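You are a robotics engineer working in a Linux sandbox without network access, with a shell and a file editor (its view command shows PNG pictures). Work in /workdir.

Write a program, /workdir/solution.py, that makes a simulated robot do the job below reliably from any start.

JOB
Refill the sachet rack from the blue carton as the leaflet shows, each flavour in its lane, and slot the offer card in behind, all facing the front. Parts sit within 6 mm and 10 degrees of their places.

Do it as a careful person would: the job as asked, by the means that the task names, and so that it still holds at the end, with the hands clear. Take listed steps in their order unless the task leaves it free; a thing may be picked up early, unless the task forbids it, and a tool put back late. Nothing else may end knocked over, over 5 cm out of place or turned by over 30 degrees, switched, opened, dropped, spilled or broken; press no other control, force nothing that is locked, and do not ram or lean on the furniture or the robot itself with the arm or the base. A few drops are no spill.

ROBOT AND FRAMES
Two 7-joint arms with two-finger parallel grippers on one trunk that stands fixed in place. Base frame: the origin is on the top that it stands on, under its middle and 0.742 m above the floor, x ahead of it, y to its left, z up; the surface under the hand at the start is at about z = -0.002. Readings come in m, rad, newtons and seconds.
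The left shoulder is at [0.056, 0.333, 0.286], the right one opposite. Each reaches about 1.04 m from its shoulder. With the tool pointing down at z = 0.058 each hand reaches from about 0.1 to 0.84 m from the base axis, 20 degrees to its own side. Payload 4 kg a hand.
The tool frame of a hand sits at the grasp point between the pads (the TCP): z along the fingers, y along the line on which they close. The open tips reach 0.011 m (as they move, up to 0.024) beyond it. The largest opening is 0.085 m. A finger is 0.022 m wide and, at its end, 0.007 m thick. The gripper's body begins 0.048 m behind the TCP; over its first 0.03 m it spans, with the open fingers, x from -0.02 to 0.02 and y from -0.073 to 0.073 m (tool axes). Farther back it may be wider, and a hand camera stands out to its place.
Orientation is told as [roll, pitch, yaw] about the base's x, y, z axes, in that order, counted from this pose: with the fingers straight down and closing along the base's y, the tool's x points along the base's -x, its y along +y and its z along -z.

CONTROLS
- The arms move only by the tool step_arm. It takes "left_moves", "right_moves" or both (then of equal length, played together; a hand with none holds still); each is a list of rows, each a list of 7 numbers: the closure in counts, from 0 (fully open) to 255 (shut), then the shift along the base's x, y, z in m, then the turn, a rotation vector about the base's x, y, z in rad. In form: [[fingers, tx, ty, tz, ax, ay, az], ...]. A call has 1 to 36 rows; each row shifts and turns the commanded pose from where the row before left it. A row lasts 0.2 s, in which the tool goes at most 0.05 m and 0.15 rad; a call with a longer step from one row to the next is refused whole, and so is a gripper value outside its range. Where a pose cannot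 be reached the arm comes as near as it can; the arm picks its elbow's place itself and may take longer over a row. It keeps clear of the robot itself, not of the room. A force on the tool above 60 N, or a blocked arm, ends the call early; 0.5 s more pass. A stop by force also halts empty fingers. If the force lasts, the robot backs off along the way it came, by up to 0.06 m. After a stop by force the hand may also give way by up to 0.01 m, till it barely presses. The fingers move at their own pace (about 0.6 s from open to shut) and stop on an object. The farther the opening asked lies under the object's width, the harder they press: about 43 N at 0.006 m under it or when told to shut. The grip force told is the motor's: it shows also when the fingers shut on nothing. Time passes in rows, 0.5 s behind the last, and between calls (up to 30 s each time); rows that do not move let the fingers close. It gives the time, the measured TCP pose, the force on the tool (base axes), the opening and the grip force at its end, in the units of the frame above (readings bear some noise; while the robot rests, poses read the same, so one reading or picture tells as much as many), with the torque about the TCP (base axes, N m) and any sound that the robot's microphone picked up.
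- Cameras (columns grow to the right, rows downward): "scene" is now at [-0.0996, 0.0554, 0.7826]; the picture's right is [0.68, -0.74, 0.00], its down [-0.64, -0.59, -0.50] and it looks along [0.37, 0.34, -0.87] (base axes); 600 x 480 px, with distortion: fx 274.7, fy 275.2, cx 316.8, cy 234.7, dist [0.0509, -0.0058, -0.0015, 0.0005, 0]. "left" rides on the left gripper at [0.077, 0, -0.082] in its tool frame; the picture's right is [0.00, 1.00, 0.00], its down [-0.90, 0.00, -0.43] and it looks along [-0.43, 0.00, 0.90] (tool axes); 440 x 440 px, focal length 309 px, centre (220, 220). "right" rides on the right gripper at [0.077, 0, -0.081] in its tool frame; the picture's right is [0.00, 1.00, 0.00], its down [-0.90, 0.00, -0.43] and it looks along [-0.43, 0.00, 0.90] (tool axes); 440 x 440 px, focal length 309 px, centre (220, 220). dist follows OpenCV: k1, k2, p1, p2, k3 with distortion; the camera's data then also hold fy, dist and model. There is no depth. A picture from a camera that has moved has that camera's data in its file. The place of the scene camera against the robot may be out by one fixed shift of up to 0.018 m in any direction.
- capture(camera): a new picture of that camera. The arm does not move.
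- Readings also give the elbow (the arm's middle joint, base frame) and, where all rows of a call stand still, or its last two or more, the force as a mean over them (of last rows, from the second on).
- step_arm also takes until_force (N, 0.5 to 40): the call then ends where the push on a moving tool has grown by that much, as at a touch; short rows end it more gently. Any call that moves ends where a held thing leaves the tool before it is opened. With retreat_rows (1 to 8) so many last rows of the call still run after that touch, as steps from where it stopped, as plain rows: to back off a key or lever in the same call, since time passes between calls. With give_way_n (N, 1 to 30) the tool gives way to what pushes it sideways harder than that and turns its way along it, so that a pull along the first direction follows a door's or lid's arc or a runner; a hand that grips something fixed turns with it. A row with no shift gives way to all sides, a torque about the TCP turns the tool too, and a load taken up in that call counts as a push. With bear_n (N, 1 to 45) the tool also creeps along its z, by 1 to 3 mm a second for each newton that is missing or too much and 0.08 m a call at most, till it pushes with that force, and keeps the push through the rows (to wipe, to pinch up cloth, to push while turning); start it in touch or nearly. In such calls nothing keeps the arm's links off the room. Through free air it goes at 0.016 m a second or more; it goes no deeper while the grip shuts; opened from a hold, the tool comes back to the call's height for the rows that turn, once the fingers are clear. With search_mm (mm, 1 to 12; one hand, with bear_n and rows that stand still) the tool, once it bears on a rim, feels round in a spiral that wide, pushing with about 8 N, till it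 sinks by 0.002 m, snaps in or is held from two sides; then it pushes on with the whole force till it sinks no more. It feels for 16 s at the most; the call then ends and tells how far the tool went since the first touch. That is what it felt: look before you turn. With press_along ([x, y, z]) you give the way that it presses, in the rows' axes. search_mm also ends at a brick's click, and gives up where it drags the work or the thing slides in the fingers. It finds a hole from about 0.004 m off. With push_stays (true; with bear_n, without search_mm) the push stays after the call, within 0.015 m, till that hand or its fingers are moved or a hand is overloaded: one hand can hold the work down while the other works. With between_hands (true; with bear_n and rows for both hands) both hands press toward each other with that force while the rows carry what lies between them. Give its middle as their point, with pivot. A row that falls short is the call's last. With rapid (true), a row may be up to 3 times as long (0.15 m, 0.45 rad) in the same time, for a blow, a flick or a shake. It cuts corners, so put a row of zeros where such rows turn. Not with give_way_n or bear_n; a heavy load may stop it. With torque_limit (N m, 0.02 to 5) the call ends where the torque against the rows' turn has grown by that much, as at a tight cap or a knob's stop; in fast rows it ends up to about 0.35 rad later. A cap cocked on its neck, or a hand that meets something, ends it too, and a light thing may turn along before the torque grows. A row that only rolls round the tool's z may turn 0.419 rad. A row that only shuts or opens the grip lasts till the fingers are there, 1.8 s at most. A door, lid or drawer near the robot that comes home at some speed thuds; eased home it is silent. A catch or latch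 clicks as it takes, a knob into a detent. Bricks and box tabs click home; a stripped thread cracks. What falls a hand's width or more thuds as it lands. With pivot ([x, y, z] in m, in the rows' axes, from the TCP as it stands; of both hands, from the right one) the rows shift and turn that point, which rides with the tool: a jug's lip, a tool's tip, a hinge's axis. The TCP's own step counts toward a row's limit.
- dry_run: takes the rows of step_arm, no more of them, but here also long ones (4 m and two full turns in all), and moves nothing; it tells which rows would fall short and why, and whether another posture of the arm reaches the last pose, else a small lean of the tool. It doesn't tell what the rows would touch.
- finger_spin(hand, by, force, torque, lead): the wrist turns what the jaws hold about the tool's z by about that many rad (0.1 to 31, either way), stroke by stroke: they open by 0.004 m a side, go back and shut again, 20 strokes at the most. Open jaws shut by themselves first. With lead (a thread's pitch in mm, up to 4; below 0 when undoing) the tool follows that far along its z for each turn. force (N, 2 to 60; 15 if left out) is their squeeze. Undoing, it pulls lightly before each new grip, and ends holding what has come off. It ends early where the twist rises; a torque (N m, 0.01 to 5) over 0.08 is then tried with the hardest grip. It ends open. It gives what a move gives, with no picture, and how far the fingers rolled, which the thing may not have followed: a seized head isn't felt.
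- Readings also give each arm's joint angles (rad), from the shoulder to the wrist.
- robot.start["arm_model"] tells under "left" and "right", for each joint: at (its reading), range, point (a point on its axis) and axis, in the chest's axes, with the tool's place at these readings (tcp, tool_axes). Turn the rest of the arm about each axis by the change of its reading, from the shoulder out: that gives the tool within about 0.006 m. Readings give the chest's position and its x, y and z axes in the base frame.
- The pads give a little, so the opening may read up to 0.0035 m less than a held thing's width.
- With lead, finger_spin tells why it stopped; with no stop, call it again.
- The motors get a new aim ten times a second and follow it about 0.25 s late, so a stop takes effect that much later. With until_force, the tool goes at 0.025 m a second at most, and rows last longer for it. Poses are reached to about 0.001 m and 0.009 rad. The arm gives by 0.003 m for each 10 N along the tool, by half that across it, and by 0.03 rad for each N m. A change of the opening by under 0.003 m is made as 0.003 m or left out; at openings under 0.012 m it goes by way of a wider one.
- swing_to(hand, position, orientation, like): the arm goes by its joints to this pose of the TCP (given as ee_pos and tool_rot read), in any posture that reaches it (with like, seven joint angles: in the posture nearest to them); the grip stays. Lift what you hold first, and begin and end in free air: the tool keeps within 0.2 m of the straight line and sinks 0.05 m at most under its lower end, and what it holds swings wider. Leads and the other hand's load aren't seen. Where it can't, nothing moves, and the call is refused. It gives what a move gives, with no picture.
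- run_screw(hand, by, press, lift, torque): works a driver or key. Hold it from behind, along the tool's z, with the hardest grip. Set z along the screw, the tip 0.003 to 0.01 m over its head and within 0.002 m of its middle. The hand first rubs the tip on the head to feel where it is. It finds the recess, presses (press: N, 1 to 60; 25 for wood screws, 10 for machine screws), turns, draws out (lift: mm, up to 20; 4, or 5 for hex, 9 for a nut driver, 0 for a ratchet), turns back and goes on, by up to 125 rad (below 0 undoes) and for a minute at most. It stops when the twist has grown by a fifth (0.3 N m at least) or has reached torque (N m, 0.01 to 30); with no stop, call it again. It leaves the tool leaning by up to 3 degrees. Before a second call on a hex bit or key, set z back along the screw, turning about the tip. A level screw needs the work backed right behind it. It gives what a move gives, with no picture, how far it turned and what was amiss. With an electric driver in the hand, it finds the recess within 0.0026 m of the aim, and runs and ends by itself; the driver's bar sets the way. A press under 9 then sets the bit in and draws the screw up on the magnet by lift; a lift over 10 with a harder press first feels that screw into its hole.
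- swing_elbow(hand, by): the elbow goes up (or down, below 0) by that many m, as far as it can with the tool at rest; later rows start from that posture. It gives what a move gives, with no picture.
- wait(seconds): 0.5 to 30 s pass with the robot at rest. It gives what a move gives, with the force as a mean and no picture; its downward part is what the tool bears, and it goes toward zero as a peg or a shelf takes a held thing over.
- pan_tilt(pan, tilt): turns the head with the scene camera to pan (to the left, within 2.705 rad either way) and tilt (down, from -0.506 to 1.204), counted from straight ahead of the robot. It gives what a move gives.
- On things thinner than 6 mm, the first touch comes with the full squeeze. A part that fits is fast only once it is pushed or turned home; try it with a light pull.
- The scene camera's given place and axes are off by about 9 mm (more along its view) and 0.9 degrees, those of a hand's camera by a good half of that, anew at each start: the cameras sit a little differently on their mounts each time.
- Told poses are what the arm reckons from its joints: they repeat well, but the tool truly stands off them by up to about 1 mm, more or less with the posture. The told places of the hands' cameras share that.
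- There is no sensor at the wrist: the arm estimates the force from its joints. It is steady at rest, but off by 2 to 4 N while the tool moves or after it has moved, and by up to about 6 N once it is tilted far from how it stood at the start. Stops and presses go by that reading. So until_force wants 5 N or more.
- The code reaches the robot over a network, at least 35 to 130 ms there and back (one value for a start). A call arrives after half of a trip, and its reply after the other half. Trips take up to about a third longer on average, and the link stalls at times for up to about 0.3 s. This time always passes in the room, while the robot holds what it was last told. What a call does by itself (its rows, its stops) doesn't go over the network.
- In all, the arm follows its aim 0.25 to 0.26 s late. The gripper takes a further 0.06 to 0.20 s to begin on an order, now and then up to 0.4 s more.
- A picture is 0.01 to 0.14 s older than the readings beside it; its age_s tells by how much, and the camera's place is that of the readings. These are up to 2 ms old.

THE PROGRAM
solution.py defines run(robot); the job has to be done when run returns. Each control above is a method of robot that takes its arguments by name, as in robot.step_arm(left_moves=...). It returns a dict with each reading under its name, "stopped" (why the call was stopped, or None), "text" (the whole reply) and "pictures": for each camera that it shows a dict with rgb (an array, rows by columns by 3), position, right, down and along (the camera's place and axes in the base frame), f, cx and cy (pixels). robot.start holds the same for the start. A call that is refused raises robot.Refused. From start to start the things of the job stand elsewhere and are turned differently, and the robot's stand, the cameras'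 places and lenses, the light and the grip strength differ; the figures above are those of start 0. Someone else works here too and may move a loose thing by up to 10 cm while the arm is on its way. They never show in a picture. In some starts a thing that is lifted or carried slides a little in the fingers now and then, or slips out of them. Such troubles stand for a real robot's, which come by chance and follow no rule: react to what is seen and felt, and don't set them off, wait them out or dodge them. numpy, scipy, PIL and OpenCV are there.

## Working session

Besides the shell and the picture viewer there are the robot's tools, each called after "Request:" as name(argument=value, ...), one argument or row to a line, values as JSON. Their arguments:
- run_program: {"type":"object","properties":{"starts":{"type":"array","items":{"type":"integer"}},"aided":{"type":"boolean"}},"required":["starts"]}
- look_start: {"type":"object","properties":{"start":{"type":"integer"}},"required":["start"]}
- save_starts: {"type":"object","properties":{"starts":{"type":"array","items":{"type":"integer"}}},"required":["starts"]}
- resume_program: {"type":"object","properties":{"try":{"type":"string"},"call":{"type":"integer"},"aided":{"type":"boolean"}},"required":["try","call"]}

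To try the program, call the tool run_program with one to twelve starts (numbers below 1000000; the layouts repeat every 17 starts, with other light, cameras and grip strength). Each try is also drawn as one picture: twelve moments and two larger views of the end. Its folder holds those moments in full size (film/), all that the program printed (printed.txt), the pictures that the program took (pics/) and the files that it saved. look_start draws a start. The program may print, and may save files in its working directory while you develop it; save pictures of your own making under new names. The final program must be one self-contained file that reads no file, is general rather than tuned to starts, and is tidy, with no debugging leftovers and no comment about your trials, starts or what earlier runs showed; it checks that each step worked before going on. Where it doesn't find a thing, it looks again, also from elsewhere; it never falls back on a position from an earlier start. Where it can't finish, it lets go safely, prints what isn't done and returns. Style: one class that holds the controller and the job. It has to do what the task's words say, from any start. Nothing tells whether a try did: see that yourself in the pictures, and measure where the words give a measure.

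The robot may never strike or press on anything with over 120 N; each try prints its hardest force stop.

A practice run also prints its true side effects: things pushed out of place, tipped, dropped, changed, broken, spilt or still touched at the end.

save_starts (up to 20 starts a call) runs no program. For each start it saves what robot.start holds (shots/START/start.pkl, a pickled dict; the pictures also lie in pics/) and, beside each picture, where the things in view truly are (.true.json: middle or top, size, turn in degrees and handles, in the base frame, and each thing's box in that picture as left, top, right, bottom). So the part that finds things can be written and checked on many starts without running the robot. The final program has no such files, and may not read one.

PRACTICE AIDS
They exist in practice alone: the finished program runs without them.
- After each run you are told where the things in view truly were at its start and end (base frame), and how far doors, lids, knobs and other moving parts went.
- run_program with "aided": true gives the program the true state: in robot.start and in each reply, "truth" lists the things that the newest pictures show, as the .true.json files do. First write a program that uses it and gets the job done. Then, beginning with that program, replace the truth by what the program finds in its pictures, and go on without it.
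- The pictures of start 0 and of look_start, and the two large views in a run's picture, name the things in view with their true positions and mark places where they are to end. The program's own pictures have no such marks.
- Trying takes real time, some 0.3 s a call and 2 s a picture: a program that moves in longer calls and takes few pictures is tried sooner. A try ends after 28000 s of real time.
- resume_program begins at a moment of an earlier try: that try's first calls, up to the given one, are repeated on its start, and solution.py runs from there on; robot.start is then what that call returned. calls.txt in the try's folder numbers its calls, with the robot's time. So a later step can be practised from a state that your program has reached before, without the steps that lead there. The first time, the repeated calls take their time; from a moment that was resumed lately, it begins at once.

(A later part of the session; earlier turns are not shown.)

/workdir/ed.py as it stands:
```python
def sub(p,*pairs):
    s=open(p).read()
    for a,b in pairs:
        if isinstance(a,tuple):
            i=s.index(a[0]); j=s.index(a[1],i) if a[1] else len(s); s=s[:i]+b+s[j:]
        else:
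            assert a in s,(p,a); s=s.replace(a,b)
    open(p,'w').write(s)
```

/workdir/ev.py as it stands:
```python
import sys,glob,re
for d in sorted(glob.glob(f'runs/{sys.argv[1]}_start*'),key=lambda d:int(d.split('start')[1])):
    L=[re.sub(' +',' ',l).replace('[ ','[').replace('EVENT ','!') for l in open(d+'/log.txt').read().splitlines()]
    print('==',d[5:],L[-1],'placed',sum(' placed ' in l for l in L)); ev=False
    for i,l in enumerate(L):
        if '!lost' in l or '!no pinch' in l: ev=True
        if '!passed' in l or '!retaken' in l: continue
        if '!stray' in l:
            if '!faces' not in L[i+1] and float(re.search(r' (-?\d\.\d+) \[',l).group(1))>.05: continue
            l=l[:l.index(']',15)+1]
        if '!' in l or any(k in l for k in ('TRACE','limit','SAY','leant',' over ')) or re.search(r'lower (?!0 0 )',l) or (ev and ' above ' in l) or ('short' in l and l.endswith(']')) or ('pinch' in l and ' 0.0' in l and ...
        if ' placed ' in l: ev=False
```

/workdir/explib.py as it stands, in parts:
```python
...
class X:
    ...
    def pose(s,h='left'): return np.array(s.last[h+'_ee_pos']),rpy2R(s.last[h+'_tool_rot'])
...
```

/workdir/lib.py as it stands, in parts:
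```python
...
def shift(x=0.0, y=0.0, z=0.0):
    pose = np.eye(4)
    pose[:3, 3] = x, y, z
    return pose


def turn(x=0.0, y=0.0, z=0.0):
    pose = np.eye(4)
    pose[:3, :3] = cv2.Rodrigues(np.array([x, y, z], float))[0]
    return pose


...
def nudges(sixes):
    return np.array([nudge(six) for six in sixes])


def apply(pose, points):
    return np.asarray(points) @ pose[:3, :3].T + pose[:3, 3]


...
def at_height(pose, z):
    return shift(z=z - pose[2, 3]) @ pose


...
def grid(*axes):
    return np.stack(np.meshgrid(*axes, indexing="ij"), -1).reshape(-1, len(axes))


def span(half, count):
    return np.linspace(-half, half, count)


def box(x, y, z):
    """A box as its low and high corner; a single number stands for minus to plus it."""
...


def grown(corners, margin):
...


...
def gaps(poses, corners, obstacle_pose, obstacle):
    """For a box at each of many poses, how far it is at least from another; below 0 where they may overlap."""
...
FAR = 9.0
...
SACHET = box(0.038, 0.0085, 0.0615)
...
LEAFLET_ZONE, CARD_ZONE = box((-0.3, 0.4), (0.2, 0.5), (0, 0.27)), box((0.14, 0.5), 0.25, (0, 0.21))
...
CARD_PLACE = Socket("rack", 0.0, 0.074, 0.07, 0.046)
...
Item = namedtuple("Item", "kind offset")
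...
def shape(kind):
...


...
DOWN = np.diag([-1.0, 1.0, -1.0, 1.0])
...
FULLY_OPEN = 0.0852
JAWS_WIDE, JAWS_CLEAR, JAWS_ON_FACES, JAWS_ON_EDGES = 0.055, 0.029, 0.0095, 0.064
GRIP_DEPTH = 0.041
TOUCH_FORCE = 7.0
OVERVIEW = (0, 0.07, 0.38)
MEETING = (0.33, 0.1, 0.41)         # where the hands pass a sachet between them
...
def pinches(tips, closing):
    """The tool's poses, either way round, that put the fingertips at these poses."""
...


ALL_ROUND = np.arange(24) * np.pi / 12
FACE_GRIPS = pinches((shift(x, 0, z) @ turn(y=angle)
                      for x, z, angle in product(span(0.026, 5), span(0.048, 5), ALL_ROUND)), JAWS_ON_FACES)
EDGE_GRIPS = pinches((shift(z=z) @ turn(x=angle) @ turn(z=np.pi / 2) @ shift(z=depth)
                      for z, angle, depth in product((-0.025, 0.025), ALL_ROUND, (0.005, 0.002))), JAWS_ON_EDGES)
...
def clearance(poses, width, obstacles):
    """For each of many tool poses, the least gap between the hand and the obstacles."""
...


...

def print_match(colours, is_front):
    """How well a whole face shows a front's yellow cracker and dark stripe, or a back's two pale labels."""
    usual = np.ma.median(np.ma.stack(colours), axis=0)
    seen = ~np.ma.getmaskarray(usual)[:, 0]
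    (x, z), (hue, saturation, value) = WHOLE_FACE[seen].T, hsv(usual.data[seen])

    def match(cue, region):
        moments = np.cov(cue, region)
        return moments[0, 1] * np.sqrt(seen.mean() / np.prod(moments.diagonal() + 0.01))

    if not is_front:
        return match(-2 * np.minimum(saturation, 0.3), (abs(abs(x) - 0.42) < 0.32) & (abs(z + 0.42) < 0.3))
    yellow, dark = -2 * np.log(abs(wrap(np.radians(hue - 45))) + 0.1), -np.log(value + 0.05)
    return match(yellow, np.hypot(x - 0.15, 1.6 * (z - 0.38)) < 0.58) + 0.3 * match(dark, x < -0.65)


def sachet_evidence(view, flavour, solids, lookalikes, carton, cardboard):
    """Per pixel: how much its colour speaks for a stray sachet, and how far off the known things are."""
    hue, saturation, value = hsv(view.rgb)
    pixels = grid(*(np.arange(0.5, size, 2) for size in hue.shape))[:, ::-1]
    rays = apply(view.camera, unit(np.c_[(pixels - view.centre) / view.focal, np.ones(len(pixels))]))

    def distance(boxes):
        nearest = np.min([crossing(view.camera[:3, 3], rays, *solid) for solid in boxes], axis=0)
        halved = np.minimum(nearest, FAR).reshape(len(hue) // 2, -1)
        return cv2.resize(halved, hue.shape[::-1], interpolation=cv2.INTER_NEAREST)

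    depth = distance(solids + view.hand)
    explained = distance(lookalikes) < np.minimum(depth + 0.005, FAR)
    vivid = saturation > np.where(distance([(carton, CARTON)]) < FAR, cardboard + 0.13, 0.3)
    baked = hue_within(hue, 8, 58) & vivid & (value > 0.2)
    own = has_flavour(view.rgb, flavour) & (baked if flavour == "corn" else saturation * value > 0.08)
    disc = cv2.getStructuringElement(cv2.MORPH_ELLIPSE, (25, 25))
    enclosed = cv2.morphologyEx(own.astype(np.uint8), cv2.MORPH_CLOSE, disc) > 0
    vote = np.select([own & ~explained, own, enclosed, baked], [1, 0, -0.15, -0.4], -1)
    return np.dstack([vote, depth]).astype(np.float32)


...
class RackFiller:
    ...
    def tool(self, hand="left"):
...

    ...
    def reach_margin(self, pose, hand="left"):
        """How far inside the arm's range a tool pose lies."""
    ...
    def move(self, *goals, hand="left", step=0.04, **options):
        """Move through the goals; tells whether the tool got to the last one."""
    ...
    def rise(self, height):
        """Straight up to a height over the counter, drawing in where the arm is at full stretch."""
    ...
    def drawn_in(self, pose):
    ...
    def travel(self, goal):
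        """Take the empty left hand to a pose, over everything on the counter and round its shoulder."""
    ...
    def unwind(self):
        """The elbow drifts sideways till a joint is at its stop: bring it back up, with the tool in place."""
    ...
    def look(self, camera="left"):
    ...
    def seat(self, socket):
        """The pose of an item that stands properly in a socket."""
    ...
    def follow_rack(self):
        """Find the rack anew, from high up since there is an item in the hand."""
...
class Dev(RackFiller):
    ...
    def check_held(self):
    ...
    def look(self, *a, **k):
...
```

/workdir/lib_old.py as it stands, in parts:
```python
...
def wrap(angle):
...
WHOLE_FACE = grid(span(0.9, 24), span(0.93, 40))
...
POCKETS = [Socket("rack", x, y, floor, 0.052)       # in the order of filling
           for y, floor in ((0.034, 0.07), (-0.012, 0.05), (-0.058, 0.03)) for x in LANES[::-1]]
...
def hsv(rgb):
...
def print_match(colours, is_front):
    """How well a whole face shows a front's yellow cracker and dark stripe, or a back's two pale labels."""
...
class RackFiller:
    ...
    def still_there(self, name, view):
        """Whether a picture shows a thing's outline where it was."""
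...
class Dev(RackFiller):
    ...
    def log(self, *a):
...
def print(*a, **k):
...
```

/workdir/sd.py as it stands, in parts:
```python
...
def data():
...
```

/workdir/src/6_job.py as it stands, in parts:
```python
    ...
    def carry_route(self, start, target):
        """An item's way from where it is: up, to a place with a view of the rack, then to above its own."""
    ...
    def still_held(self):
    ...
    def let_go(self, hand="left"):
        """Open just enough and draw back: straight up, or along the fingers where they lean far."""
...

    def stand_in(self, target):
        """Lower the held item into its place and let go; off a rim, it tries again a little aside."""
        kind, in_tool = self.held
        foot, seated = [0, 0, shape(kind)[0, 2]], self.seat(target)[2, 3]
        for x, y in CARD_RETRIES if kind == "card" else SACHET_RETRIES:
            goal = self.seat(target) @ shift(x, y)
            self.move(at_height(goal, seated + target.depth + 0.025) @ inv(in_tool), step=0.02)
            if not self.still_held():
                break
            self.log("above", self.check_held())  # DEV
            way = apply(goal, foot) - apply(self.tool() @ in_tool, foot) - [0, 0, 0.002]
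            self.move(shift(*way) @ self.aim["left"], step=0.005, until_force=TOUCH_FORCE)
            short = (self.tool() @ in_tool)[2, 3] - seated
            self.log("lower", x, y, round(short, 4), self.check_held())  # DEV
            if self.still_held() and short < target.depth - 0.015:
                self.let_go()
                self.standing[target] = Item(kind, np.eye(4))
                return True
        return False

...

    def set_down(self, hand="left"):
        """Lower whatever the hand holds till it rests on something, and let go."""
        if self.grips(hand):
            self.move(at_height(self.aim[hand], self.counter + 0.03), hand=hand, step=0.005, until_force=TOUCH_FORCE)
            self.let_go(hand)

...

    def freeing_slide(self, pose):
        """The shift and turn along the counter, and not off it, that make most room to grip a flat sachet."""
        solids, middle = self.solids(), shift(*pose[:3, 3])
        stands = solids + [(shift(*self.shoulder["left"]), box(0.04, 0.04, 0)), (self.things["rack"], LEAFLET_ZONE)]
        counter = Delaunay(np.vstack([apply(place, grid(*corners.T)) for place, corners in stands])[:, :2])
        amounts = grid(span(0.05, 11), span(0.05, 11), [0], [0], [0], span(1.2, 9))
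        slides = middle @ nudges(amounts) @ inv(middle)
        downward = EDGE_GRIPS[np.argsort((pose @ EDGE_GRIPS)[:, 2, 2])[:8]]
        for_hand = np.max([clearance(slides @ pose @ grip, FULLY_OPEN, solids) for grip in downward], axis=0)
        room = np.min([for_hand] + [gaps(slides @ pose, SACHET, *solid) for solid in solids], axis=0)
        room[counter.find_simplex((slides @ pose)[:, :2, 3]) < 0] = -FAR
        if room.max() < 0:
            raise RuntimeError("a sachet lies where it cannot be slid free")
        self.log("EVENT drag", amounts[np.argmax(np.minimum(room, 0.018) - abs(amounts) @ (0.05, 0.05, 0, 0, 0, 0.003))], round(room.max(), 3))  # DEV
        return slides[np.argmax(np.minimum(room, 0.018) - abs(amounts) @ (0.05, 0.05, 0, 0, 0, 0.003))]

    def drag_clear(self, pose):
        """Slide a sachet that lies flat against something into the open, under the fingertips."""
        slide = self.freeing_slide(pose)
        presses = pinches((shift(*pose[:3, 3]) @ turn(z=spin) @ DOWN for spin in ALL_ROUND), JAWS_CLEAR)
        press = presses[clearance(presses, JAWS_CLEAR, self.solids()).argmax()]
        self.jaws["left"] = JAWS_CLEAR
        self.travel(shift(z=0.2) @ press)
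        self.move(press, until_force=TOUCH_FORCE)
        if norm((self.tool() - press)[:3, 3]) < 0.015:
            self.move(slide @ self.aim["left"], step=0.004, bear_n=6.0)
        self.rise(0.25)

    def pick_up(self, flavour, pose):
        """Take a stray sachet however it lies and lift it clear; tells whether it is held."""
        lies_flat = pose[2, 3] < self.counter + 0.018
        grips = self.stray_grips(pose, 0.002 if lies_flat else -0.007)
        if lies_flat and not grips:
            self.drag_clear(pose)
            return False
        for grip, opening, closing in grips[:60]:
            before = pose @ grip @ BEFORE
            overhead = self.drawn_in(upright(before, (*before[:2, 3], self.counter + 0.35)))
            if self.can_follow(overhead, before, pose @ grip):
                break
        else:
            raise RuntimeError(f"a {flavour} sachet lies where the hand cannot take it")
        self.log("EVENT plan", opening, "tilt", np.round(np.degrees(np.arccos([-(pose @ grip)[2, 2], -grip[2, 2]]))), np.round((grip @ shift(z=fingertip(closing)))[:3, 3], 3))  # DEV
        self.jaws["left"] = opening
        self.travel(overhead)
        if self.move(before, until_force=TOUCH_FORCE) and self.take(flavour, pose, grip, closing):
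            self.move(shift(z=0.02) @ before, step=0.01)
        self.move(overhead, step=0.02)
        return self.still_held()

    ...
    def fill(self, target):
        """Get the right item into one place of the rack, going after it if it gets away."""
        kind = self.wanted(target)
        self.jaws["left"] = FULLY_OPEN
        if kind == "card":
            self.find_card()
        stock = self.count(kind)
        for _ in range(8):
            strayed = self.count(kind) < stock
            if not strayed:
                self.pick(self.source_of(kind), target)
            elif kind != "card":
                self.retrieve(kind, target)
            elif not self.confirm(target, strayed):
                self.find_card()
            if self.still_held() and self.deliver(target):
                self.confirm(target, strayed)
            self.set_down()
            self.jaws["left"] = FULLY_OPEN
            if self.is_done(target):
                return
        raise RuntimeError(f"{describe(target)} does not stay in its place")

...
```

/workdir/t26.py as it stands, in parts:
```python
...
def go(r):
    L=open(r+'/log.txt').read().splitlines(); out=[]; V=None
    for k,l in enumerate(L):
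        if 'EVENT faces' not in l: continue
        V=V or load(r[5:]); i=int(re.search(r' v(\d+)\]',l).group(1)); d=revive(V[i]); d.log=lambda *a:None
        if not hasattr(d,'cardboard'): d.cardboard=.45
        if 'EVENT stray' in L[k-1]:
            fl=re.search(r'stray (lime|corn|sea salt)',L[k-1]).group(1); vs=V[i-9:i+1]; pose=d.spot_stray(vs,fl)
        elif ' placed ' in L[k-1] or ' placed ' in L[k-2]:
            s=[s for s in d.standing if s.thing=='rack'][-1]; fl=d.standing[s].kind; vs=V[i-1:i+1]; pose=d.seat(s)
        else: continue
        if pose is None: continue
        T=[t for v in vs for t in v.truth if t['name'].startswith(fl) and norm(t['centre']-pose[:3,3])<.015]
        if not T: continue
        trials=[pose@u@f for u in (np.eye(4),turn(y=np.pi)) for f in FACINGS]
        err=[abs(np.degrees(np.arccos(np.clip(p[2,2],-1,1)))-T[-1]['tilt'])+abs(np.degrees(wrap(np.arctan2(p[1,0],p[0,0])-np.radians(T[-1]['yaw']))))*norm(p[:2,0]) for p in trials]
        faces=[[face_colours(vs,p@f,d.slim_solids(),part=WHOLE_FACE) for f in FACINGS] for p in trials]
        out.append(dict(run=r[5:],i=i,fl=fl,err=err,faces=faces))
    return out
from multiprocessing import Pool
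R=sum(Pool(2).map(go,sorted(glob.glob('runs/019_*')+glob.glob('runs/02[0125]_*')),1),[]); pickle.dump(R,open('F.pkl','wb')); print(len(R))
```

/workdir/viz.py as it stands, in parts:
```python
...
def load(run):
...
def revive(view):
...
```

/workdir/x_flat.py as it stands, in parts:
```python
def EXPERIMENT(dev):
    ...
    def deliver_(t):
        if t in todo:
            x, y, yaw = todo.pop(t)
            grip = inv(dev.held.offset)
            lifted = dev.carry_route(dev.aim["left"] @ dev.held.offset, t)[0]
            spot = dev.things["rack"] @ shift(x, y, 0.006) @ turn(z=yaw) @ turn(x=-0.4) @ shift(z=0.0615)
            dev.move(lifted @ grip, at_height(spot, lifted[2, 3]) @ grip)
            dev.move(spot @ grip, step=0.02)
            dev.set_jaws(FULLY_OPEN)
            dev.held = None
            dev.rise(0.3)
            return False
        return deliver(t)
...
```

```bash
cd /workdir && python3 ev.py 027
```

```text
== 027_start1 [653 v87] END cpu 100.5 placed 1
  [77 v18] !stray sea salt 0.02 [-0.075 0.119 0.014]
  [111 v28] !stray sea salt 0.42 [-0.073 0.129 0.008]
  [111 v28] !faces [-0.28 -0.05 0.02 0.87] sea true-est [0.3 -1.5 -1.9] yaw 1.0 tilt 90/91
  [111 v28] !drag [0.02 -0.05 0. 0. 0. 0. ] 0.052
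   !moved sachet rack [0.296, 0.449, 0.057] -138.0 -> [0.243, 0.473, 0.057] -137.0
  [151 v33] !track rack 0.01 0.02 [-0. -1.7 0. ] err [-23.7 51.8 -1.4] yaw -1.24
  [151 v33] !track rack 0.01 0.02 [0.1 -1. 0. ] err [-23.5 52.5 -1.4] yaw -1.24
  [151 v33] !track rack 0.02 0.02 [0.1 2.8 0. ] err [-23.5 56.3 -1.4] yaw -1.24
  [151 v33] !track rack 0.05 0.05 [-2.6 -2.9 0. ] err [-26.3 50.6 -1.4] yaw -1.25
  [151 v33] !track rack 0.01 0.01 [4.1 0. 0. ] err [-19.5 53.5 -1.4] yaw -1.24
  [180 v43] !stray sea salt 0.52 [-0.071 0.23 0.008]
  [180 v43] !faces [-0.21 -0.03 0.02 0.77] sea true-est [0.7 -1.4 0.2] yaw 0.1 tilt 90/91
  [180 v43] !plan 0.0852 tilt [5. 90.] [0. 0.005 -0.025]
  [213 v43] pinch left 0.066 6.2 [0.001 0. 0.004]
  [218 v43] !lost [-0.048 0.221 0.35 ]
  [251 v53] !stray sea salt 0.5 [-0.071 0.233 0.008]
  [251 v53] !faces [-0.2 -0.03 0.02 0.77] sea true-est [0.7 -1.1 -0.2] yaw -0.6 tilt 90/91
  [251 v53] !plan 0.0852 tilt [5. 90.] [0. 0.005 -0.025]
  [284 v53] pinch left 0.0664 6.0 [-0. 0.001 0.002]
  [290 v53] !helping [-0.027 0. 0.024] [90. 87.] 0.009
  [304 v53] !no pinch right 0.0104 0.9 [-0.001 0. -0. ]
  [368 v63] !stray sea salt 0.59 [0.019 0.156 0.009]
  [368 v63] !faces [-0.2 -0.04 0.04 0.77] sea true-est [-1.4 0.1 1.2] yaw -0.7 tilt 90/89
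  [368 v63] !plan 0.0852 tilt [2. 90.] [0. 0.005 -0.025]
  [401 v63] pinch left 0.0664 5.7 [0.001 0. 0.002]
  [407 v63] !helping [-0.027 0. 0.024] [90. 87.] 0.009
  [421 v63] !no pinch right 0.01 0.5 [-0.001 -0. -0.001]
  [486 v73] !stray sea salt 0.59 [0.023 0.161 0.008]
  [486 v73] !faces [-0.21 -0.04 0.03 0.8 ] sea true-est [-1.1 -1.5 1.8] yaw -0.4 tilt 90/88
  [486 v73] !plan 0.0852 tilt [2. 90.] [0. 0.005 0.025]
  [518 v73] pinch left 0.066 5.3 [-0. 0.001 0.001]
  [524 v73] !helping [0.012 0. -0.024] [90. 102.] 0.021
  [576 v74] above sea true-est [1.3 0.9 0.5] yaw -0.0 tilt 0/0
  [592 v76] !faces [-0.57 -0.25 0.25 1.06] sea true-est [0.7 0.3 0.9] yaw 0.1 tilt 0/0
  [653 v87] !stray corn 0.6 [-0.074 -0.129 0.008]
  [653 v87] !faces [0. 0. 0.12 0.17] corn true-est [-0.7 -1.2 -1.1] yaw 0.9 tilt 90/93
  [653 v87] TRACE File "solution.py", line 1206, in pick_up self.drag_clear(pose) File "solution.py", line 1191, in drag_clear slide = self.freeing_slide(pose) File "soluti
== 027_start7 [840 v107] END cpu 157.5 placed 1
  [96 v23] !stray sea salt 0.34 [-0.049 0.126 0.009]
  [96 v23] !faces [-0.29 -0.04 0.04 0.93] sea true-est [-0.3 -0. -0.9] yaw -0.1 tilt 90/90
  [96 v23] !drag [0.05 -0.02 0. 0. 0. 0. ] 0.044
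   !moved sachet rack leaflet [0.525, 0.179, 0.128] -124.0 -> [0.528, 0.176, 0.128] -125.0
  [153 v33] !stray sea salt 0.64 [-0.055 0.169 0.008]
  [153 v33] !faces [-0.19 -0.03 0.03 0.79] sea true-est [-0.5 -1. -1.8] yaw 0.3 tilt 90/91
  [153 v33] !plan 0.0852 tilt [3. 90.] [0. 0.005 0.025]
   !moved sachet rack leaflet [0.528, 0.176, 0.128] -125.0 -> [0.53, 0.173, 0.128] -126.0
  [186 v33] pinch left 0.0652 5.0 [0. -0. 0.]
  [192 v33] !helping [-0.012 0. -0.024] [90. 105.] 0.021
  [276 v36] !faces [-0.59 -0.08 -0.02 1.04] sea true-est [1.3 0.6 0.7] yaw -0.4 tilt 0/0
  [339 v47] !stray corn 0.73 [-0.064 -0.13 0.008]
  [339 v47] !faces [-0. 0. 0.05 0.25] corn true-est [-0.9 -1.5 0.4] yaw -0.1 tilt 90/91
  [339 v47] !drag [-0.04 0. 0. 0. 0. 0. ] 0.048
  [364 v47] short [-0.001 -0.001 -0.031] [-0. -0. 0.] [-1.171, 0.445, -0.478, 2.531, 0.773, 0.29, 0.51] []
  [424 v57] !stray corn 0.77 [-0.065 -0.132 0.009]
  [424 v57] !faces [-0. 0.01 0.03 0.28] corn true-est [0.8 -0.6 0.1] yaw 0.4 tilt 90/91
  [424 v57] !drag [-0.03 0. 0. 0. 0. 0. ] 0.05
  [450 v57] short [-0.001 -0.001 -0.009] [0.01 -0. 0. ] [-1.648, 1.187, -1.494, 2.527, 1.395, 1.211, -0.307] []
  [451 v57] short [-0.027 -0.002 0.001] [0. -0. -0.] [-1.66, 1.187, -1.491, 2.531, 1.398, 1.211, -0.298] []
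  [501 v67] !stray corn 0.78 [-0.065 -0.133 0.009]
  [501 v67] !faces [-0. 0.01 0.01 0.27] corn true-est [0.4 -0.3 -0.6] yaw 0.8 tilt 90/91
  [501 v67] !drag [-0.03 0. 0. 0. 0. 0. ] 0.05
  [526 v67] short [-0.001 -0. -0.031] [-0. -0. -0.] [-1.215, 0.45, -0.529, 2.532, 0.831, 0.309, 0.447] []
  [585 v77] !stray corn 0.78 [-0.064 -0.132 0.008]
  [585 v77] !faces [-0. 0.01 0.03 0.24] corn true-est [-0.4 -0.9 -0.1] yaw 0.1 tilt 90/93
  [585 v77] !drag [-0.03 0. 0. 0. 0. 0. ] 0.049
  [613 v77] short [-0.001 -0.001 -0.012] [0. -0. -0.] [-1.644, 1.173, -1.494, 2.531, 1.391, 1.208, -0.318] []
  [613 v77] short [-0.027 -0.002 0.001] [0.01 -0.01 -0. ] [-1.66, 1.178, -1.492, 2.525, 1.386, 1.208, -0.295] []
  [662 v87] !stray corn 0.78 [-0.064 -0.132 0.008]
  [662 v87] !faces [-0. 0.01 0.02 0.24] corn true-est [0.1 -0.8 -0.1] yaw 0.6 tilt 90/91
  [662 v87] !drag [-0.03 0. 0. 0. 0. 0. ] 0.05
  [688 v87] short [-0.001 -0.001 -0.011] [0. -0. -0.] [-1.648, 1.178, -1.497, 2.531, 1.393, 1.21, -0.314] []
  [689 v87] short [-0.027 -0.001 0.001] [0.01 -0.01 -0. ] [-1.663, 1.182, -1.496, 2.529, 1.388, 1.21, -0.295] []
  [740 v97] !stray corn 0.78 [-0.064 -0.132 0.009]
  [740 v97] !faces [-0. 0.01 0.04 0.22] corn true-est [-0.3 -0.2 -0.1] yaw 0.3 tilt 90/91
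  [740 v97] !drag [-0.03 0. 0. 0. 0. 0. ] 0.05
  [766 v97] short [-0.024 -0.001 0.003] [0.01 0. -0. ] [-1.669, 1.199, -1.491, 2.536, 1.41, 1.215, -0.302] []
  [812 v107] !stray corn 0.79 [-0.064 -0.134 0.008]
  [812 v107] !faces [-0. 0.01 0.01 0.22] corn true-est [0.3 -0.9 -0.9] yaw -0.0 tilt 90/93
  [812 v107] !drag [-0.03 0. 0. 0. 0. 0. ] 0.052
  [838 v107] short [0. -0.001 -0.025] [0. -0. 0.] [-1.51, 0.639, -0.955, 2.527, 1.206, 0.545, 0.035] []
  [840 v107] TRACE File "solution.py", line 1447, in run EXPERIMENT(dev) if "EXPERIMENT" in globals() else dev.run() File "solution.py", line 1480, in EXPERIMENT dev.fill(t
```

```bash
cd /workdir && grep located runs/027_start1/log.txt; cp F.pkl F1.pkl; sed -e "s#glob.glob('runs/019_\*')+glob.glob('runs/02\[0125\]_\*')#glob.glob('runs/02[67]_*')#; s#'F.pkl'#'F2.pkl'#; s#if 'EVENT faces' not in l: continue#if 'EVENT faces' not in l or 'corn' not in l or len(out)>2: continue#" t26.py > t26b.py && OMP_NUM_THREADS=1 python3 t26b.py && cat > t28.py <<'E'
from viz import *
import lib_old
R=pickle.load(open('F1.pkl','rb'))+pickle.load(open('F2.pkl','rb'))
for n,e in enumerate(R):
    sc=[sum(print_match(f,j==0) for j,f in enumerate(F) if f) for F in e['faces']]
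    ok=[k for k in range(4) if e['err'][k]<min(e['err'])+15]; e['k']=[k for k in ok if e['faces'][k][0]][0] if n>=62 else max(ok,key=lambda k:sc[k])
    e['U']=[[np.ma.median(np.ma.stack(f),axis=0) if f else None for f in F] for F in e['faces']]
def pm(usual,front,r,c,d,e,r2):
    seen=~np.ma.getmaskarray(usual)[:,0]
    (x,z),(hue,sat,val)=WHOLE_FACE[seen].T,hsv(usual.data[seen])
    def corr(u,v):
        m=np.cov(u,v); return m[0,1]*np.sqrt(seen.mean()/np.prod(m.diagonal()+.01))
    rad=np.hypot(x-.15,1.6*(z-.38)); yellow=-2*np.log(abs(wrap(np.radians(hue-45)))+.1)
    if front: return corr(yellow,(rad<r)-d*(x<-.65))+c*corr(-np.log(val+.05),x<-.65)+e*corr(np.log(abs(wrap(np.radians(hue-np.median(hue))))+.03),rad<r2)
    return corr(-2*np.minimum(sat,.3),(abs(abs(x)-.42)<.32)&(abs(z+.42)<.3))
for P in [(.58,.3,0,0,.6),(.45,.3,0,0,.6),(.5,0,.5,0,.6),(.45,0,.7,0,.6),(.5,0,1,0,.6),(.5,.3,.5,0,.6),(.5,0,.5,.5,.65),(.5,0,0,.5,.65),(.5,0,.7,.3,.65)]:
    M=[]
    for n,e in enumerate(R):
        if n in (3,4,5): continue
        sc=[sum(pm(u,j==0,*P) for j,u in enumerate(U) if u is not None) for U in e['U']]
        M.append((round(sc[e['k']]-max(s for j,s in enumerate(sc) if j!=e['k']),2),n))
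    print(P,sorted(M)[:8])
E
python3 t28.py; cat > t33.py <<'E'
from viz import *
import glob,re
def go(r):
    V=load(r[5:]); out=[]
    for i in re.findall(r'v(\d+)\] placed',open(r+'/log.txt').read()):
        v=V[int(i)]; d=revive(v); S=[]; d.log=lambda *a:S.append(a); ok=d.still_there('rack',v)
        out.append((POCKETS.index([s for s in d.standing if s.thing=='rack'][-1]),ok,S[0][3],norm(S[0][4])))
    return out
from multiprocessing import Pool
A=np.array(sum(Pool(2).map(go,sorted(glob.glob('runs/02[1234]_*')),1),[]))
for k in range(9):
    B=A[A[:,0]==k]; print(k,len(B),B[:,1].mean().round(2),np.percentile(B[:,2],[0,50]).round(2),np.percentile(B[:,3],[50,100]).round(1))
E
OMP_NUM_THREADS=1 python3 t33.py
```

```text
[161 v38] located rack err [-1.2 -0.  -1.4] yaw -0.08
10
(0.58, 0.3, 0, 0, 0.6) [(0.05, 71), (0.08, 20), (0.12, 51), (0.12, 65), (0.13, 67), (0.15, 66), (0.22, 14), (0.22, 43)]
(0.45, 0.3, 0, 0, 0.6) [(0.03, 71), (0.07, 65), (0.1, 66), (0.11, 67), (0.17, 51), (0.18, 20), (0.21, 69), (0.21, 74)]
(0.5, 0, 0.5, 0, 0.6) [(0.1, 20), (0.21, 51), (0.25, 12), (0.26, 29), (0.27, 14), (0.28, 26), (0.3, 23), (0.3, 43)]
(0.45, 0, 0.7, 0, 0.6) [(0.09, 20), (0.16, 12), (0.22, 51), (0.23, 29), (0.26, 64), (0.29, 26), (0.3, 23), (0.31, 15)]
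(0.5, 0, 1, 0, 0.6) [(0.1, 20), (0.12, 12), (0.21, 29), (0.24, 51), (0.28, 26), (0.3, 23), (0.3, 64), (0.32, 15)]
(0.5, 0.3, 0.5, 0, 0.6) [(0.07, 20), (0.16, 51), (0.25, 71), (0.31, 64), (0.31, 65), (0.34, 23), (0.34, 26), (0.34, 43)]
(0.5, 0, 0.5, 0.5, 0.65) [(0.08, 51), (0.18, 43), (0.21, 20), (0.28, 64), (0.41, 2), (0.42, 14), (0.42, 26), (0.44, 39)]
(0.5, 0, 0, 0.5, 0.65) [(0.07, 43), (0.08, 51), (0.12, 20), (0.25, 64), (0.27, 14), (0.27, 66), (0.28, 67), (0.3, 71)]
(0.5, 0, 0.7, 0.3, 0.65) [(0.15, 51), (0.21, 20), (0.25, 43), (0.29, 64), (0.32, 12), (0.37, 26), (0.37, 29), (0.41, 14)]
0 14 0.64 [0.22 0.36] [1.5 4.6]
1 13 0.54 [0.02 0.37] [1.1 3.8]
2 13 0.69 [0.28 0.63] [1.1 1.7]
3 13 1.0 [0.58 0.84] [1.7 2.4]
4 13 1.0 [0.45 0.67] [1.4 2.6]
5 13 0.85 [0.22 0.63] [1.8 3.3]
6 13 1.0 [0.9 1. ] [0.8 1.3]
7 13 1.0 [0.62 1.  ] [0.7 1.1]
8 13 1.0 [0.38 0.67] [0.9 2.1]
```

```bash
cd /workdir && python3 - <<'E'
from ed import sub
sub('src/2_vision.py',(('def print_match','def sachet_evidence'),'''def print_match(colours, is_front):
    """How well a whole face shows a front's yellow cracker and checked stripe, or a back's two pale labels."""
    usual = np.ma.median(np.ma.stack(colours), axis=0)
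    seen = ~np.ma.getmaskarray(usual)[:, 0]
    (x, z), (hue, saturation, _) = WHOLE_FACE[seen].T, hsv(usual.data[seen])
    if is_front:
        yellow = -2 * np.log(abs(wrap(np.radians(hue - 45))) + 0.1)
        moments = np.cov(yellow, (np.hypot(x - 0.15, 1.6 * (z - 0.38)) < 0.5) - 0.5 * (x < -0.65))
    else:
        pale = -2 * np.minimum(saturation, 0.3)
        moments = np.cov(pale, (abs(abs(x) - 0.42) < 0.32) & (abs(z + 0.42) < 0.3))
    return moments[0, 1] * np.sqrt(seen.mean() / np.prod(moments.diagonal() + 0.01))


'''))
sub('src/1_head.py',('''ALL_ROUND = np.arange(24) * np.pi / 12
FACE_GRIPS = pinches((shift(x, 0, z) @ turn(y=angle)
                      for x, z, angle in product(span(0.026, 5), span(0.048, 5), ALL_ROUND)), JAWS_ON_FACES)
''','''def on_bulge(tip):
    """Whether fingers that end at this pose on a sachet's face reach well past its thin seams."""
    return (abs(apply(tip, [0, 0, -0.006])) < 0.82 * SACHET[1]).all()


ALL_ROUND = np.arange(24) * np.pi / 12
FACE_TIPS = [shift(x, 0, z) @ turn(y=angle) for x, z, angle in product(span(0.026, 5), span(0.048, 5), ALL_ROUND)]
FACE_GRIPS = pinches(filter(on_bulge, FACE_TIPS), JAWS_ON_FACES)
'''))
sub('src/6_job.py',(('    def freeing_slide','    def pick_up'),'''    def freeing_slide(self, pose):
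        """The shift and turn along the counter, and not off it, that make most room to grip a flat sachet."""
        solids, middle = self.solids(), shift(*pose[:3, 3])
        stands = solids + [(shift(*self.shoulder["left"]), box(0.03, 0.03, 0)), (self.things["rack"], LEAFLET_ZONE)]
        footing = [apply(place, grid(*grown(corners, 0.015).T)) for place, corners in stands + [(middle, box(0, 0, 0))]]
        amounts = grid(span(0.06, 13), span(0.06, 13), [0], [0], [0], span(1.2, 9))
        slides = middle @ nudges(amounts) @ inv(middle)
        ends = slides @ pose
        downward = EDGE_GRIPS[np.argsort((pose @ EDGE_GRIPS)[:, 2, 2])[:8]]
        for_hand = np.max([clearance(ends @ grip, FULLY_OPEN, solids) for grip in downward], axis=0)
        room = np.min([for_hand] + [gaps(ends, SACHET, *solid) for solid in solids], axis=0)
        room[Delaunay(np.vstack(footing)[:, :2]).find_simplex(ends[:, :2, 3]) < 0] = -FAR
        self.log("EVENT drag", amounts[np.argmax(np.minimum(room, 0.015) - abs(amounts) @ (0.05, 0.05, 0, 0, 0, 0.003))], round(room.max(), 3))  # DEV
        return slides[np.argmax(np.minimum(room, 0.015) - abs(amounts) @ (0.05, 0.05, 0, 0, 0, 0.003))]

    def drag_clear(self, pose):
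        """Slide a sachet that lies flat against something into the open, under the fingertips."""
        slide = self.freeing_slide(pose)
        presses = pinches((shift(*pose[:3, 3]) @ turn(z=spin) @ turn(y=lean) @ DOWN
                           for spin, lean in product(ALL_ROUND, (0, 0.2, 0.4))), JAWS_CLEAR)
        room = clearance(presses, JAWS_CLEAR, self.solids())
        reach = [min(self.reach_margin(press), self.reach_margin(slide @ press), 0.02) for press in presses]
        press = presses[np.argmax(2 * np.minimum(room, 0.01) + reach - 0.03 * presses[:, 2, 2])]
        self.jaws["left"] = JAWS_CLEAR
        self.travel(shift(z=0.2) @ press)
        self.move(press, until_force=TOUCH_FORCE)
        if norm((self.tool() - press)[:3, 3]) < 0.015:
            self.move(slide @ self.aim["left"], step=0.004, bear_n=6.0, press_along=[0, 0, -1])
        self.rise(0.25)

'''),
(('    def stand_in','    def set_down'),'''    def stand_in(self, target, offsets):
        """Lower the held item into its place and let go; off a rim, it tries the next of the offsets."""
        kind, in_tool = self.held
        foot = [0, 0, shape(kind)[0, 2]]
        for x, y in offsets:
            goal = self.seat(target) @ shift(x, y)
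            self.move(shift(z=target.depth + HOVER) @ goal @ inv(in_tool), step=0.02)
            if not self.still_held():
                break
            self.log("above", self.check_held())  # DEV
            way = apply(goal, foot) - apply(self.tool() @ in_tool, foot) - [0, 0, 0.002]
            self.move(shift(*way) @ self.aim["left"], step=0.005, until_force=TOUCH_FORCE)
            short = (self.tool() @ in_tool - goal)[2, 3]
            self.log("lower", x, y, round(short, 4), self.check_held())  # DEV
            if self.still_held() and short < target.depth - 0.015:
                self.let_go()
                self.standing[target] = Item(kind, np.eye(4))
                return True
        return False

    def carry_to(self, target):
        """Bring the held item to just above its place, seeing on the way that the rack has stayed."""
        grip = inv(self.held.offset)
        lifted, outlook, _ = self.carry_route(self.aim["left"] @ self.held.offset, target)
        self.move(lifted @ grip, outlook @ grip, step=0.03)
        self.unwind()
        if self.still_held() and not self.still_there("rack", self.look()):
            self.follow_rack()
        above = shift(z=target.depth + HOVER) @ self.seat(target) @ grip
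        if self.still_held():
            self.move(self.drawn_in(at_height(above, self.aim["left"][2, 3])), step=0.03)
        return self.still_held() and self.move(above, step=0.01, until_force=2 * TOUCH_FORCE)

    def deliver(self, target):
        """Tells whether the held item went into its place. After a first miss the rack is looked at again."""
        offsets = CARD_OFFSETS if target == CARD_PLACE else SACHET_OFFSETS
        return any(self.still_held() and self.carry_to(target) and self.stand_in(target, tries)
                   for tries in (offsets[:1], offsets))

'''),("if self.still_held() and self.deliver(target):","if self.deliver(target):"))
sub('src/1_head.py',("SACHET_RETRIES","SACHET_OFFSETS"),("CARD_RETRIES","CARD_OFFSETS"),("TOUCH_FORCE = 7.0\n","HOVER = 0.025                       # of an item's foot over the rim that it goes into\nTOUCH_FORCE = 7.0\n"))
sub('x_flat.py',("        if t in todo:","        if t in todo and dev.held:"),("            dev.held = None\n","            dev.held = None; dev.last_known = spot\n"))
E
./build.sh dev x_flat.py; python3 -c "
from lib import *
print(len(FACE_GRIPS))"
```

```text
928
```

Request:
run_program(
  starts=[1,7],
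  aided=true,
)

```text
start 1: the program ran to its end; ended at 742 s after 332 calls; force stops 0; side effects: none; picture: runs/028_start1/film.png
truly, at the start (base frame, m): sachet rack middle [0.296, 0.449, 0.057], turned -138.0 degrees; corn cracker sachet middle [0.415, 0.739, 0.061], turned -132.0 degrees; lime biscuit sachet middle [0.357, 0.675, 0.061], turned -132.0 degrees; sea salt cracker sachet middle [0.444, 0.712, 0.061], turned 48.0 degrees; lime biscuit sachet middle [0.474, 0.685, 0.061], turned -132.0 degrees; corn cracker sachet middle [0.416, 0.621, 0.061], turned 48.0 degrees; sea salt cracker sachet middle [0.446, 0.595, 0.061], turned -132.0 degrees; sea salt cracker sachet middle [0.533, 0.632, 0.061], turned -132.0 degrees; corn cracker sachet middle [0.476, 0.568, 0.061], turned -132.0 degrees; lime biscuit sachet middle [0.563, 0.605, 0.061], turned 48.0 degrees; offer card middle [0.117, 0.194, 0.102], turned -123.0 degrees; plum cracker sachet middle [0.387, 0.648, 0.061], turned -132.0 degrees; plum cracker sachet middle [0.504, 0.659, 0.061], turned -132.0 degrees; blue refill carton middle [0.46, 0.64, 0.027], turned -132.0 degrees; sachet rack leaflet middle [0.611, 0.242, 0.128], turned -111.0 degrees; card holder middle [0.115, 0.195, 0.011], turned -123.0 degrees
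truly, at the end (base frame, m): sachet rack middle [0.296, 0.449, 0.057], turned -138.0 degrees; sea salt cracker sachet middle [0.253, 0.366, 0.127], turned -138.0 degrees; lime biscuit sachet middle [0.474, 0.685, 0.061], turned -132.0 degrees; corn cracker sachet middle [0.191, -0.123, 0.004], turned 97.0 degrees; sea salt cracker sachet middle [0.446, 0.595, 0.061], turned -132.0 degrees; sea salt cracker sachet middle [0.533, 0.632, 0.061], turned -132.0 degrees; corn cracker sachet middle [0.476, 0.568, 0.061], turned -132.0 degrees; lime biscuit sachet middle [0.563, 0.605, 0.061], turned 48.0 degrees; offer card middle [0.117, 0.194, 0.102], turned -123.0 degrees; card holder middle [0.115, 0.195, 0.011], turned -123.0 degrees; blue refill carton middle [0.46, 0.64, 0.027], turned -132.0 degrees; duster middle [-0.191, -0.126, 0.016], its own corners [[-0.215, -0.134, -0.001], [-0.16, -0.241, -0.001], [-0.101, -0.004, 0.001], [-0.315, -0.032, 0.001]], 37% lying open; plum cracker sachet middle [0.504, 0.659, 0.061], turned -132.0 degrees

start 7: the program ran to its end; ended at 646 s after 296 calls; force stops 0; side effects: none; picture: runs/028_start7/film.png
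truly, at the start (base frame, m): sachet rack middle [0.304, 0.375, 0.057], turned -117.0 degrees; corn cracker sachet middle [0.362, 0.742, 0.061], turned -122.0 degrees; lime biscuit sachet middle [0.316, 0.67, 0.061], turned -122.0 degrees; sea salt cracker sachet middle [0.395, 0.721, 0.061], turned 58.0 degrees; lime biscuit sachet middle [0.429, 0.7, 0.061], turned -122.0 degrees; corn cracker sachet middle [0.383, 0.627, 0.061], turned 58.0 degrees; sea salt cracker sachet middle [0.417, 0.606, 0.061], turned -122.0 degrees; sea salt cracker sachet middle [0.497, 0.657, 0.061], turned -122.0 degrees; corn cracker sachet middle [0.451, 0.584, 0.061], turned -122.0 degrees; lime biscuit sachet middle [0.531, 0.635, 0.061], turned 58.0 degrees; offer card middle [0.13, 0.157, 0.102], turned -136.0 degrees; plum cracker sachet middle [0.349, 0.648, 0.061], turned -122.0 degrees; sachet rack leaflet middle [0.525, 0.179, 0.128], turned -124.0 degrees; plum cracker sachet middle [0.463, 0.678, 0.061], turned -122.0 degrees; blue refill carton middle [0.423, 0.653, 0.027], turned -122.0 degrees; card holder middle [0.128, 0.159, 0.011], turned -136.0 degrees
truly, at the end (base frame, m): sachet rack middle [0.304, 0.375, 0.057], turned -117.0 degrees; sea salt cracker sachet middle [0.295, 0.28, 0.127], turned -117.0 degrees; corn cracker sachet middle [0.335, 0.362, 0.127], turned -117.0 degrees; sea salt cracker sachet middle [0.417, 0.606, 0.061], turned -122.0 degrees; corn cracker sachet middle [0.451, 0.584, 0.061], turned -122.0 degrees; offer card middle [0.13, 0.157, 0.102], turned -136.0 degrees; blue refill carton middle [0.423, 0.653, 0.027], turned -122.0 degrees; card holder middle [0.128, 0.159, 0.011], turned -136.0 degrees; sachet rack leaflet middle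 [0.537, 0.175, 0.128], turned -127.0 degrees
```

```bash
cd /workdir && python3 ev.py 028 | cut -c1-140
```

```text
== 028_start1 [742 v92] END cpu 113.2 placed 1
  [94 v23] !stray sea salt 0.52 [-0.072 0.132 0.01 ]
  [94 v23] !faces [-0.1 -0.03 0.01 0.66] sea true-est [0.1 0.6 -1.1] yaw -0.8 tilt 90/90
  [94 v23] !drag [0. -0.06 0. 0. 0. 0. ] 0.07
  [153 v33] !stray sea salt 0.63 [-0.035 0.175 0.009]
  [153 v33] !faces [-0.1 -0.04 0.01 0.68] sea true-est [-0.5 0.2 -1.4] yaw -0.7 tilt 90/90
  [153 v33] !plan 0.0852 tilt [15. 75.] [0. 0.005 -0.026]
  [187 v33] pinch left 0.0664 5.6 [0. -0. 0.002]
  [193 v33] !helping [0.013 0. -0.025] [103. 150.] 0.012
  [275 v36] !faces [-0.49 -0.12 0.13 0.94] sea true-est [0.3 -1. 0.7] yaw 0.2 tilt 0/0
  [334 v47] !stray corn 0.79 [-0.068 -0.13 0.008]
  [334 v47] !faces [-0. 0. 0.01 0.43] corn true-est [0.7 -1.2 0.5] yaw 0.7 tilt 90/89
  [334 v47] !drag [-0.03 0.01 0. 0. 0. 0. ] 0.021
  [401 v57] !stray corn 0.82 [-0.054 -0.154 0.007]
  [401 v57] !faces [-0. 0. 0.01 0.36] corn true-est [-0.9 -1.8 -0.1] yaw -0.0 tilt 90/92
  [401 v57] !plan 0.0852 tilt [17. 75.] [0. 0.005 -0.026]
  [435 v57] pinch left 0.0664 4.7 [-0.001 0. 0.002]
  [441 v57] !helping [-0.013 0. -0.025] [103. 150.] 0.013
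  [460 v57] !blocked right
  [531 v67] !stray corn 0.61 [-0.019 0.2 0.008]
  [531 v67] !faces [-0.52 -0.23 0.07 0.75] corn true-est [-1. 1.5 -0.7] yaw 0.2 tilt 90/92
  [531 v67] !plan 0.0852 tilt [17. 75.] [0. -0.005 -0.026]
  [566 v67] pinch left 0.0664 5.9 [0.001 0. 0.002]
  [572 v67] !helping [0.013 0. -0.025] [103. 150.] 0.012
  [612 v67] !no pinch left 0.0088 0.1 [-0. -0.001 0. ]
  [658 v72] !stray corn 0.0 [0.028 0.02 0.028]
  [678 v77] !stray corn 0.0 [-0.248 -0.109 0.018]
  [693 v82] !stray corn 0.0 [0.028 0.02 0.018]
  [713 v87] !stray corn 0.0 [0.155 0.082 0.057]
  [742 v92] !stray corn 0.0 [0.014 0.019 0.018]
  [742 v92] TRACE File "solution.py", line 1341, in fill self.retrieve(kind, target) File "solution.py", line 1282, in retrieve pose = self.
== 028_start7 [646 v71] END cpu 89.7 placed 2
  [93 v23] !stray sea salt 0.51 [-0.068 0.124 0.008]
  [93 v23] !faces [-0.12 -0.04 0.04 0.71] sea true-est [1.2 -1.3 0.6] yaw -0.3 tilt 90/90
  [93 v23] !drag [0.06 0. 0. 0. 0. 0. ] 0.056
   !moved sachet rack leaflet [0.525, 0.179, 0.128] -124.0 -> [0.537, 0.175, 0.128] -127.0
  [163 v33] !stray sea salt 0.67 [-0.092 0.175 0.008]
  [163 v33] !faces [-0.1 -0.03 0.02 0.68] sea true-est [-1.2 -1. -1.1] yaw -0.7 tilt 90/90
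  [163 v33] !plan 0.0852 tilt [15. 75.] [0. 0.005 0.024]
  [194 v33] pinch left 0.066 5.3 [0. 0.001 0.002]
  [200 v33] !helping [-0.012 0. -0.024] [90. 90.] 0.018
  [274 v36] !faces [-0.53 -0.05 -0.01 0.97] sea true-est [-0.5 -0.3 0.8] yaw 0.6 tilt 0/0
  [341 v47] !stray corn 0.7 [-0.057 -0.123 0.007]
  [341 v47] !faces [-0.12 -0.01 0.01 0.42] corn true-est [0.1 -2.6 0.1] yaw -0.0 tilt 90/90
  [341 v47] !drag [-0.04 0. 0. 0. 0. 0. ] 0.055
  [428 v57] !stray corn 0.7 [-0.056 -0.124 0.008]
  [428 v57] !faces [-0.09 -0.01 0.02 0.4 ] corn true-est [0.8 -1.3 1. ] yaw -1.9 tilt 90/92
  [428 v57] !drag [-0.04 0. 0. 0. 0. 0. ] 0.055
  [514 v67] !stray corn 0.78 [-0.04 -0.151 0.007]
  [514 v67] !faces [-0.03 -0. 0.01 0.44] corn true-est [-1.4 -2.2 0. ] yaw 1.3 tilt 90/90
  [514 v67] !plan 0.0852 tilt [30. 60.] [0. 0.002 -0.026]
  [549 v67] pinch left 0.0656 4.6 [0. 0. 0.002]
  [555 v67] !helping [0.013 0. -0.025] [116. 150.] 0.012
  [630 v69] lower 0.006 0 0.0527 corn true-est [5.7 -0.8 0.1] yaw -0.3 tilt 1/0
  [635 v69] lower -0.008 0 0.0009 corn true-est [6. 0.2 -0.1] yaw -0.5 tilt 1/0
  [646 v71] !faces [-0.41 -0.21 0.25 0.73] corn true-est [-2.5 -1.2 0.8] yaw -0.4 tilt 0/0
```

```bash
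cd /workdir && grep -h "passed\|retaken" runs/02[5-8]_*/log.txt | sed 's/  */ /g' | cut -c1-100; awk '/\[441 v57\] EVENT helping/,/\[4[89][0-9] v/' runs/028_start1/log.txt | cut -c1-170 | head -8;  awk '/\[572 v67\] EVENT helping/,/\[6[2-9][0-9] v/' runs/028_start1/log.txt | cut -c1-170 | head -12
```

```text
[331 v54] EVENT passed sea true-est [-0.4 -0.7 -1.2] yaw -0.2 tilt 100/100
[357 v54] EVENT retaken sea true-est [-0.1 -0. -1.5] yaw 1.6 tilt 77/77
[575 v78] EVENT passed corn true-est [1.3 0.8 3.8] yaw -1.5 tilt 43/138
[601 v78] EVENT retaken corn true-est [-4.2 -1. 3.2] yaw 0.4 tilt 128/52
[233 v38] EVENT passed sea true-est [ 0.3 -0.3 -2.8] yaw -0.1 tilt 109/109
[256 v38] EVENT retaken sea true-est [ 1.4 0.6 -3.4] yaw 0.3 tilt 52/52
[210 v34] EVENT passed sea true-est [-0.6 0.9 -1.6] yaw -0.6 tilt 88/88
[238 v34] EVENT retaken sea true-est [ 0.5 0.4 -2.2] yaw -0.5 tilt 71/71
[464 v58] EVENT passed corn true-est [-0.2 0.2 -1. ] yaw 1.0 tilt 77/75
[497 v58] EVENT retaken corn true-est [ 1.5 -0.7 1.5] yaw -2.1 tilt 66/64
[307 v53] EVENT retaken sea true-est [-0.2 0.3 1.9] yaw -4.5 tilt 120/120
[424 v63] EVENT retaken sea true-est [0.6 0.7 2. ] yaw 1.3 tilt 119/120
[536 v73] EVENT passed sea true-est [ 0.1 -1.4 1. ] yaw 1.3 tilt 130/130
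[558 v73] EVENT retaken sea true-est [1.4 0.6 1.4] yaw -0.6 tilt 60/59
[221 v33] EVENT passed sea true-est [ 0.5 -1.8 -3.2] yaw 0.0 tilt 71/71
[252 v33] EVENT retaken sea true-est [ 0.2 -0.6 -0.8] yaw -2.0 tilt 60/58
[212 v33] EVENT passed sea true-est [0.6 0.4 0.9] yaw -0.2 tilt 132/132
[235 v33] EVENT retaken sea true-est [-0.5 0.4 1.6] yaw -0.4 tilt 77/77
[463 v57] EVENT retaken corn true-est [-0.6 2.6 0.6] yaw -0.5 tilt 101/100
[586 v67] EVENT passed corn true-est [ 0.7 1.3 -0.6] yaw -0.8 tilt 100/100
[224 v33] EVENT passed sea true-est [-0.2 -0.4 -2.9] yaw -0.9 tilt 51/50
[247 v33] EVENT retaken sea true-est [-1.8 -0. -2.2] yaw -0.7 tilt 52/52
[573 v67] EVENT passed corn true-est [0.8 0.6 0.2] yaw 0.3 tilt 124/122
[595 v67] EVENT retaken corn true-est [ 5.2 -0.2 -0.6] yaw -3.2 tilt 79/77
[441 v57] EVENT helping [-0.013  0.    -0.025] [103. 150.] 0.013
[449 v57] unwind [-1.906, -0.517, -1.045, 1.698, -0.447, 1.705, -3.058] [-1.998, -0.602, -1.0, 1.7, -0.51, 1.77, -2.936] [-0.0004  0.0004  0.0002] [0.001 0.001 0.003] 0.0
    STOP stopped in row 36 (right hand): the force on the tool change F [-3.7, 1.3, -3.2]
[460 v57] short [ 0.004 -0.    -0.004] [ 0.09  0.22 -0.16] [0.614, -0.122, -0.162, 2.059, -1.011, 0.436, -0.805] 
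[460 v57] EVENT blocked right
[463 v57] EVENT retaken corn true-est [-0.6  2.6  0.6] yaw -0.5 tilt 101/100
    STOP stopped in row 10 (left hand): the force on the tool changed F [1.2, -0.5, 1.1]
[495 v57] short [-0.001 -0.001 -0.136] [-0. -0. -0.] [-0.483, 0.166, -0.426, 2.25, 0.106, 0.745, 2.346] 
[572 v67] EVENT helping [ 0.013  0.    -0.025] [103. 150.] 0.012
[586 v67] pinch right 0.016 14.0 [ 0.001  0.    -0.001]
[586 v67] EVENT passed corn true-est [ 0.7  1.3 -0.6] yaw -0.8 tilt 100/100
    STOP stopped in row 31 (right hand): the arm was blocked (upper a F [1.1, -2.5, 1.0]
[599 v67] short [-0.004  0.001  0.005] [ 0.21  0.75 -0.19] [2.358, -0.424, 1.435, 2.246, -2.037, 0.253, 1.299] 
[612 v67] EVENT no pinch left 0.0088 0.1 [-0.    -0.001  0.   ]
    STOP stopped in row 30 (right hand): the force on the tool change F [0.8, -0.5, -0.5]
[641 v67] short [-0.    -0.    -0.042] [-0. -0.  0.] [1.566, 0.367, 0.716, 2.309, -0.436, 0.6, 2.623] 
```

```bash
cd /workdir && python3 -c "
import pickle
s=pickle.load(open('shots/1/start.pkl','rb'))
print(s['arm_model']['left']['range'], s['arm_model']['right']['range'])"; grep -h "blocked (upper" -r runs/028_start1/log.txt | head -1
```

```text
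[[-3.05433, 3.05433], [-2.19911, 2.19911], [-3.05433, 3.05433], [0.03491, 2.53073], [-3.05433, 3.05433], [-2.04204, 2.04204], [-3.05433, 3.05433]] [[-3.05433, 3.05433], [-2.19911, 2.19911], [-3.05433, 3.05433], [0.03491, 2.53073], [-3.05433, 3.05433], [-2.04204, 2.04204], [-3.05433, 3.05433]]
    STOP stopped in row 31 (right hand): the arm was blocked (upper a F [1.1, -2.5, 1.0]
```

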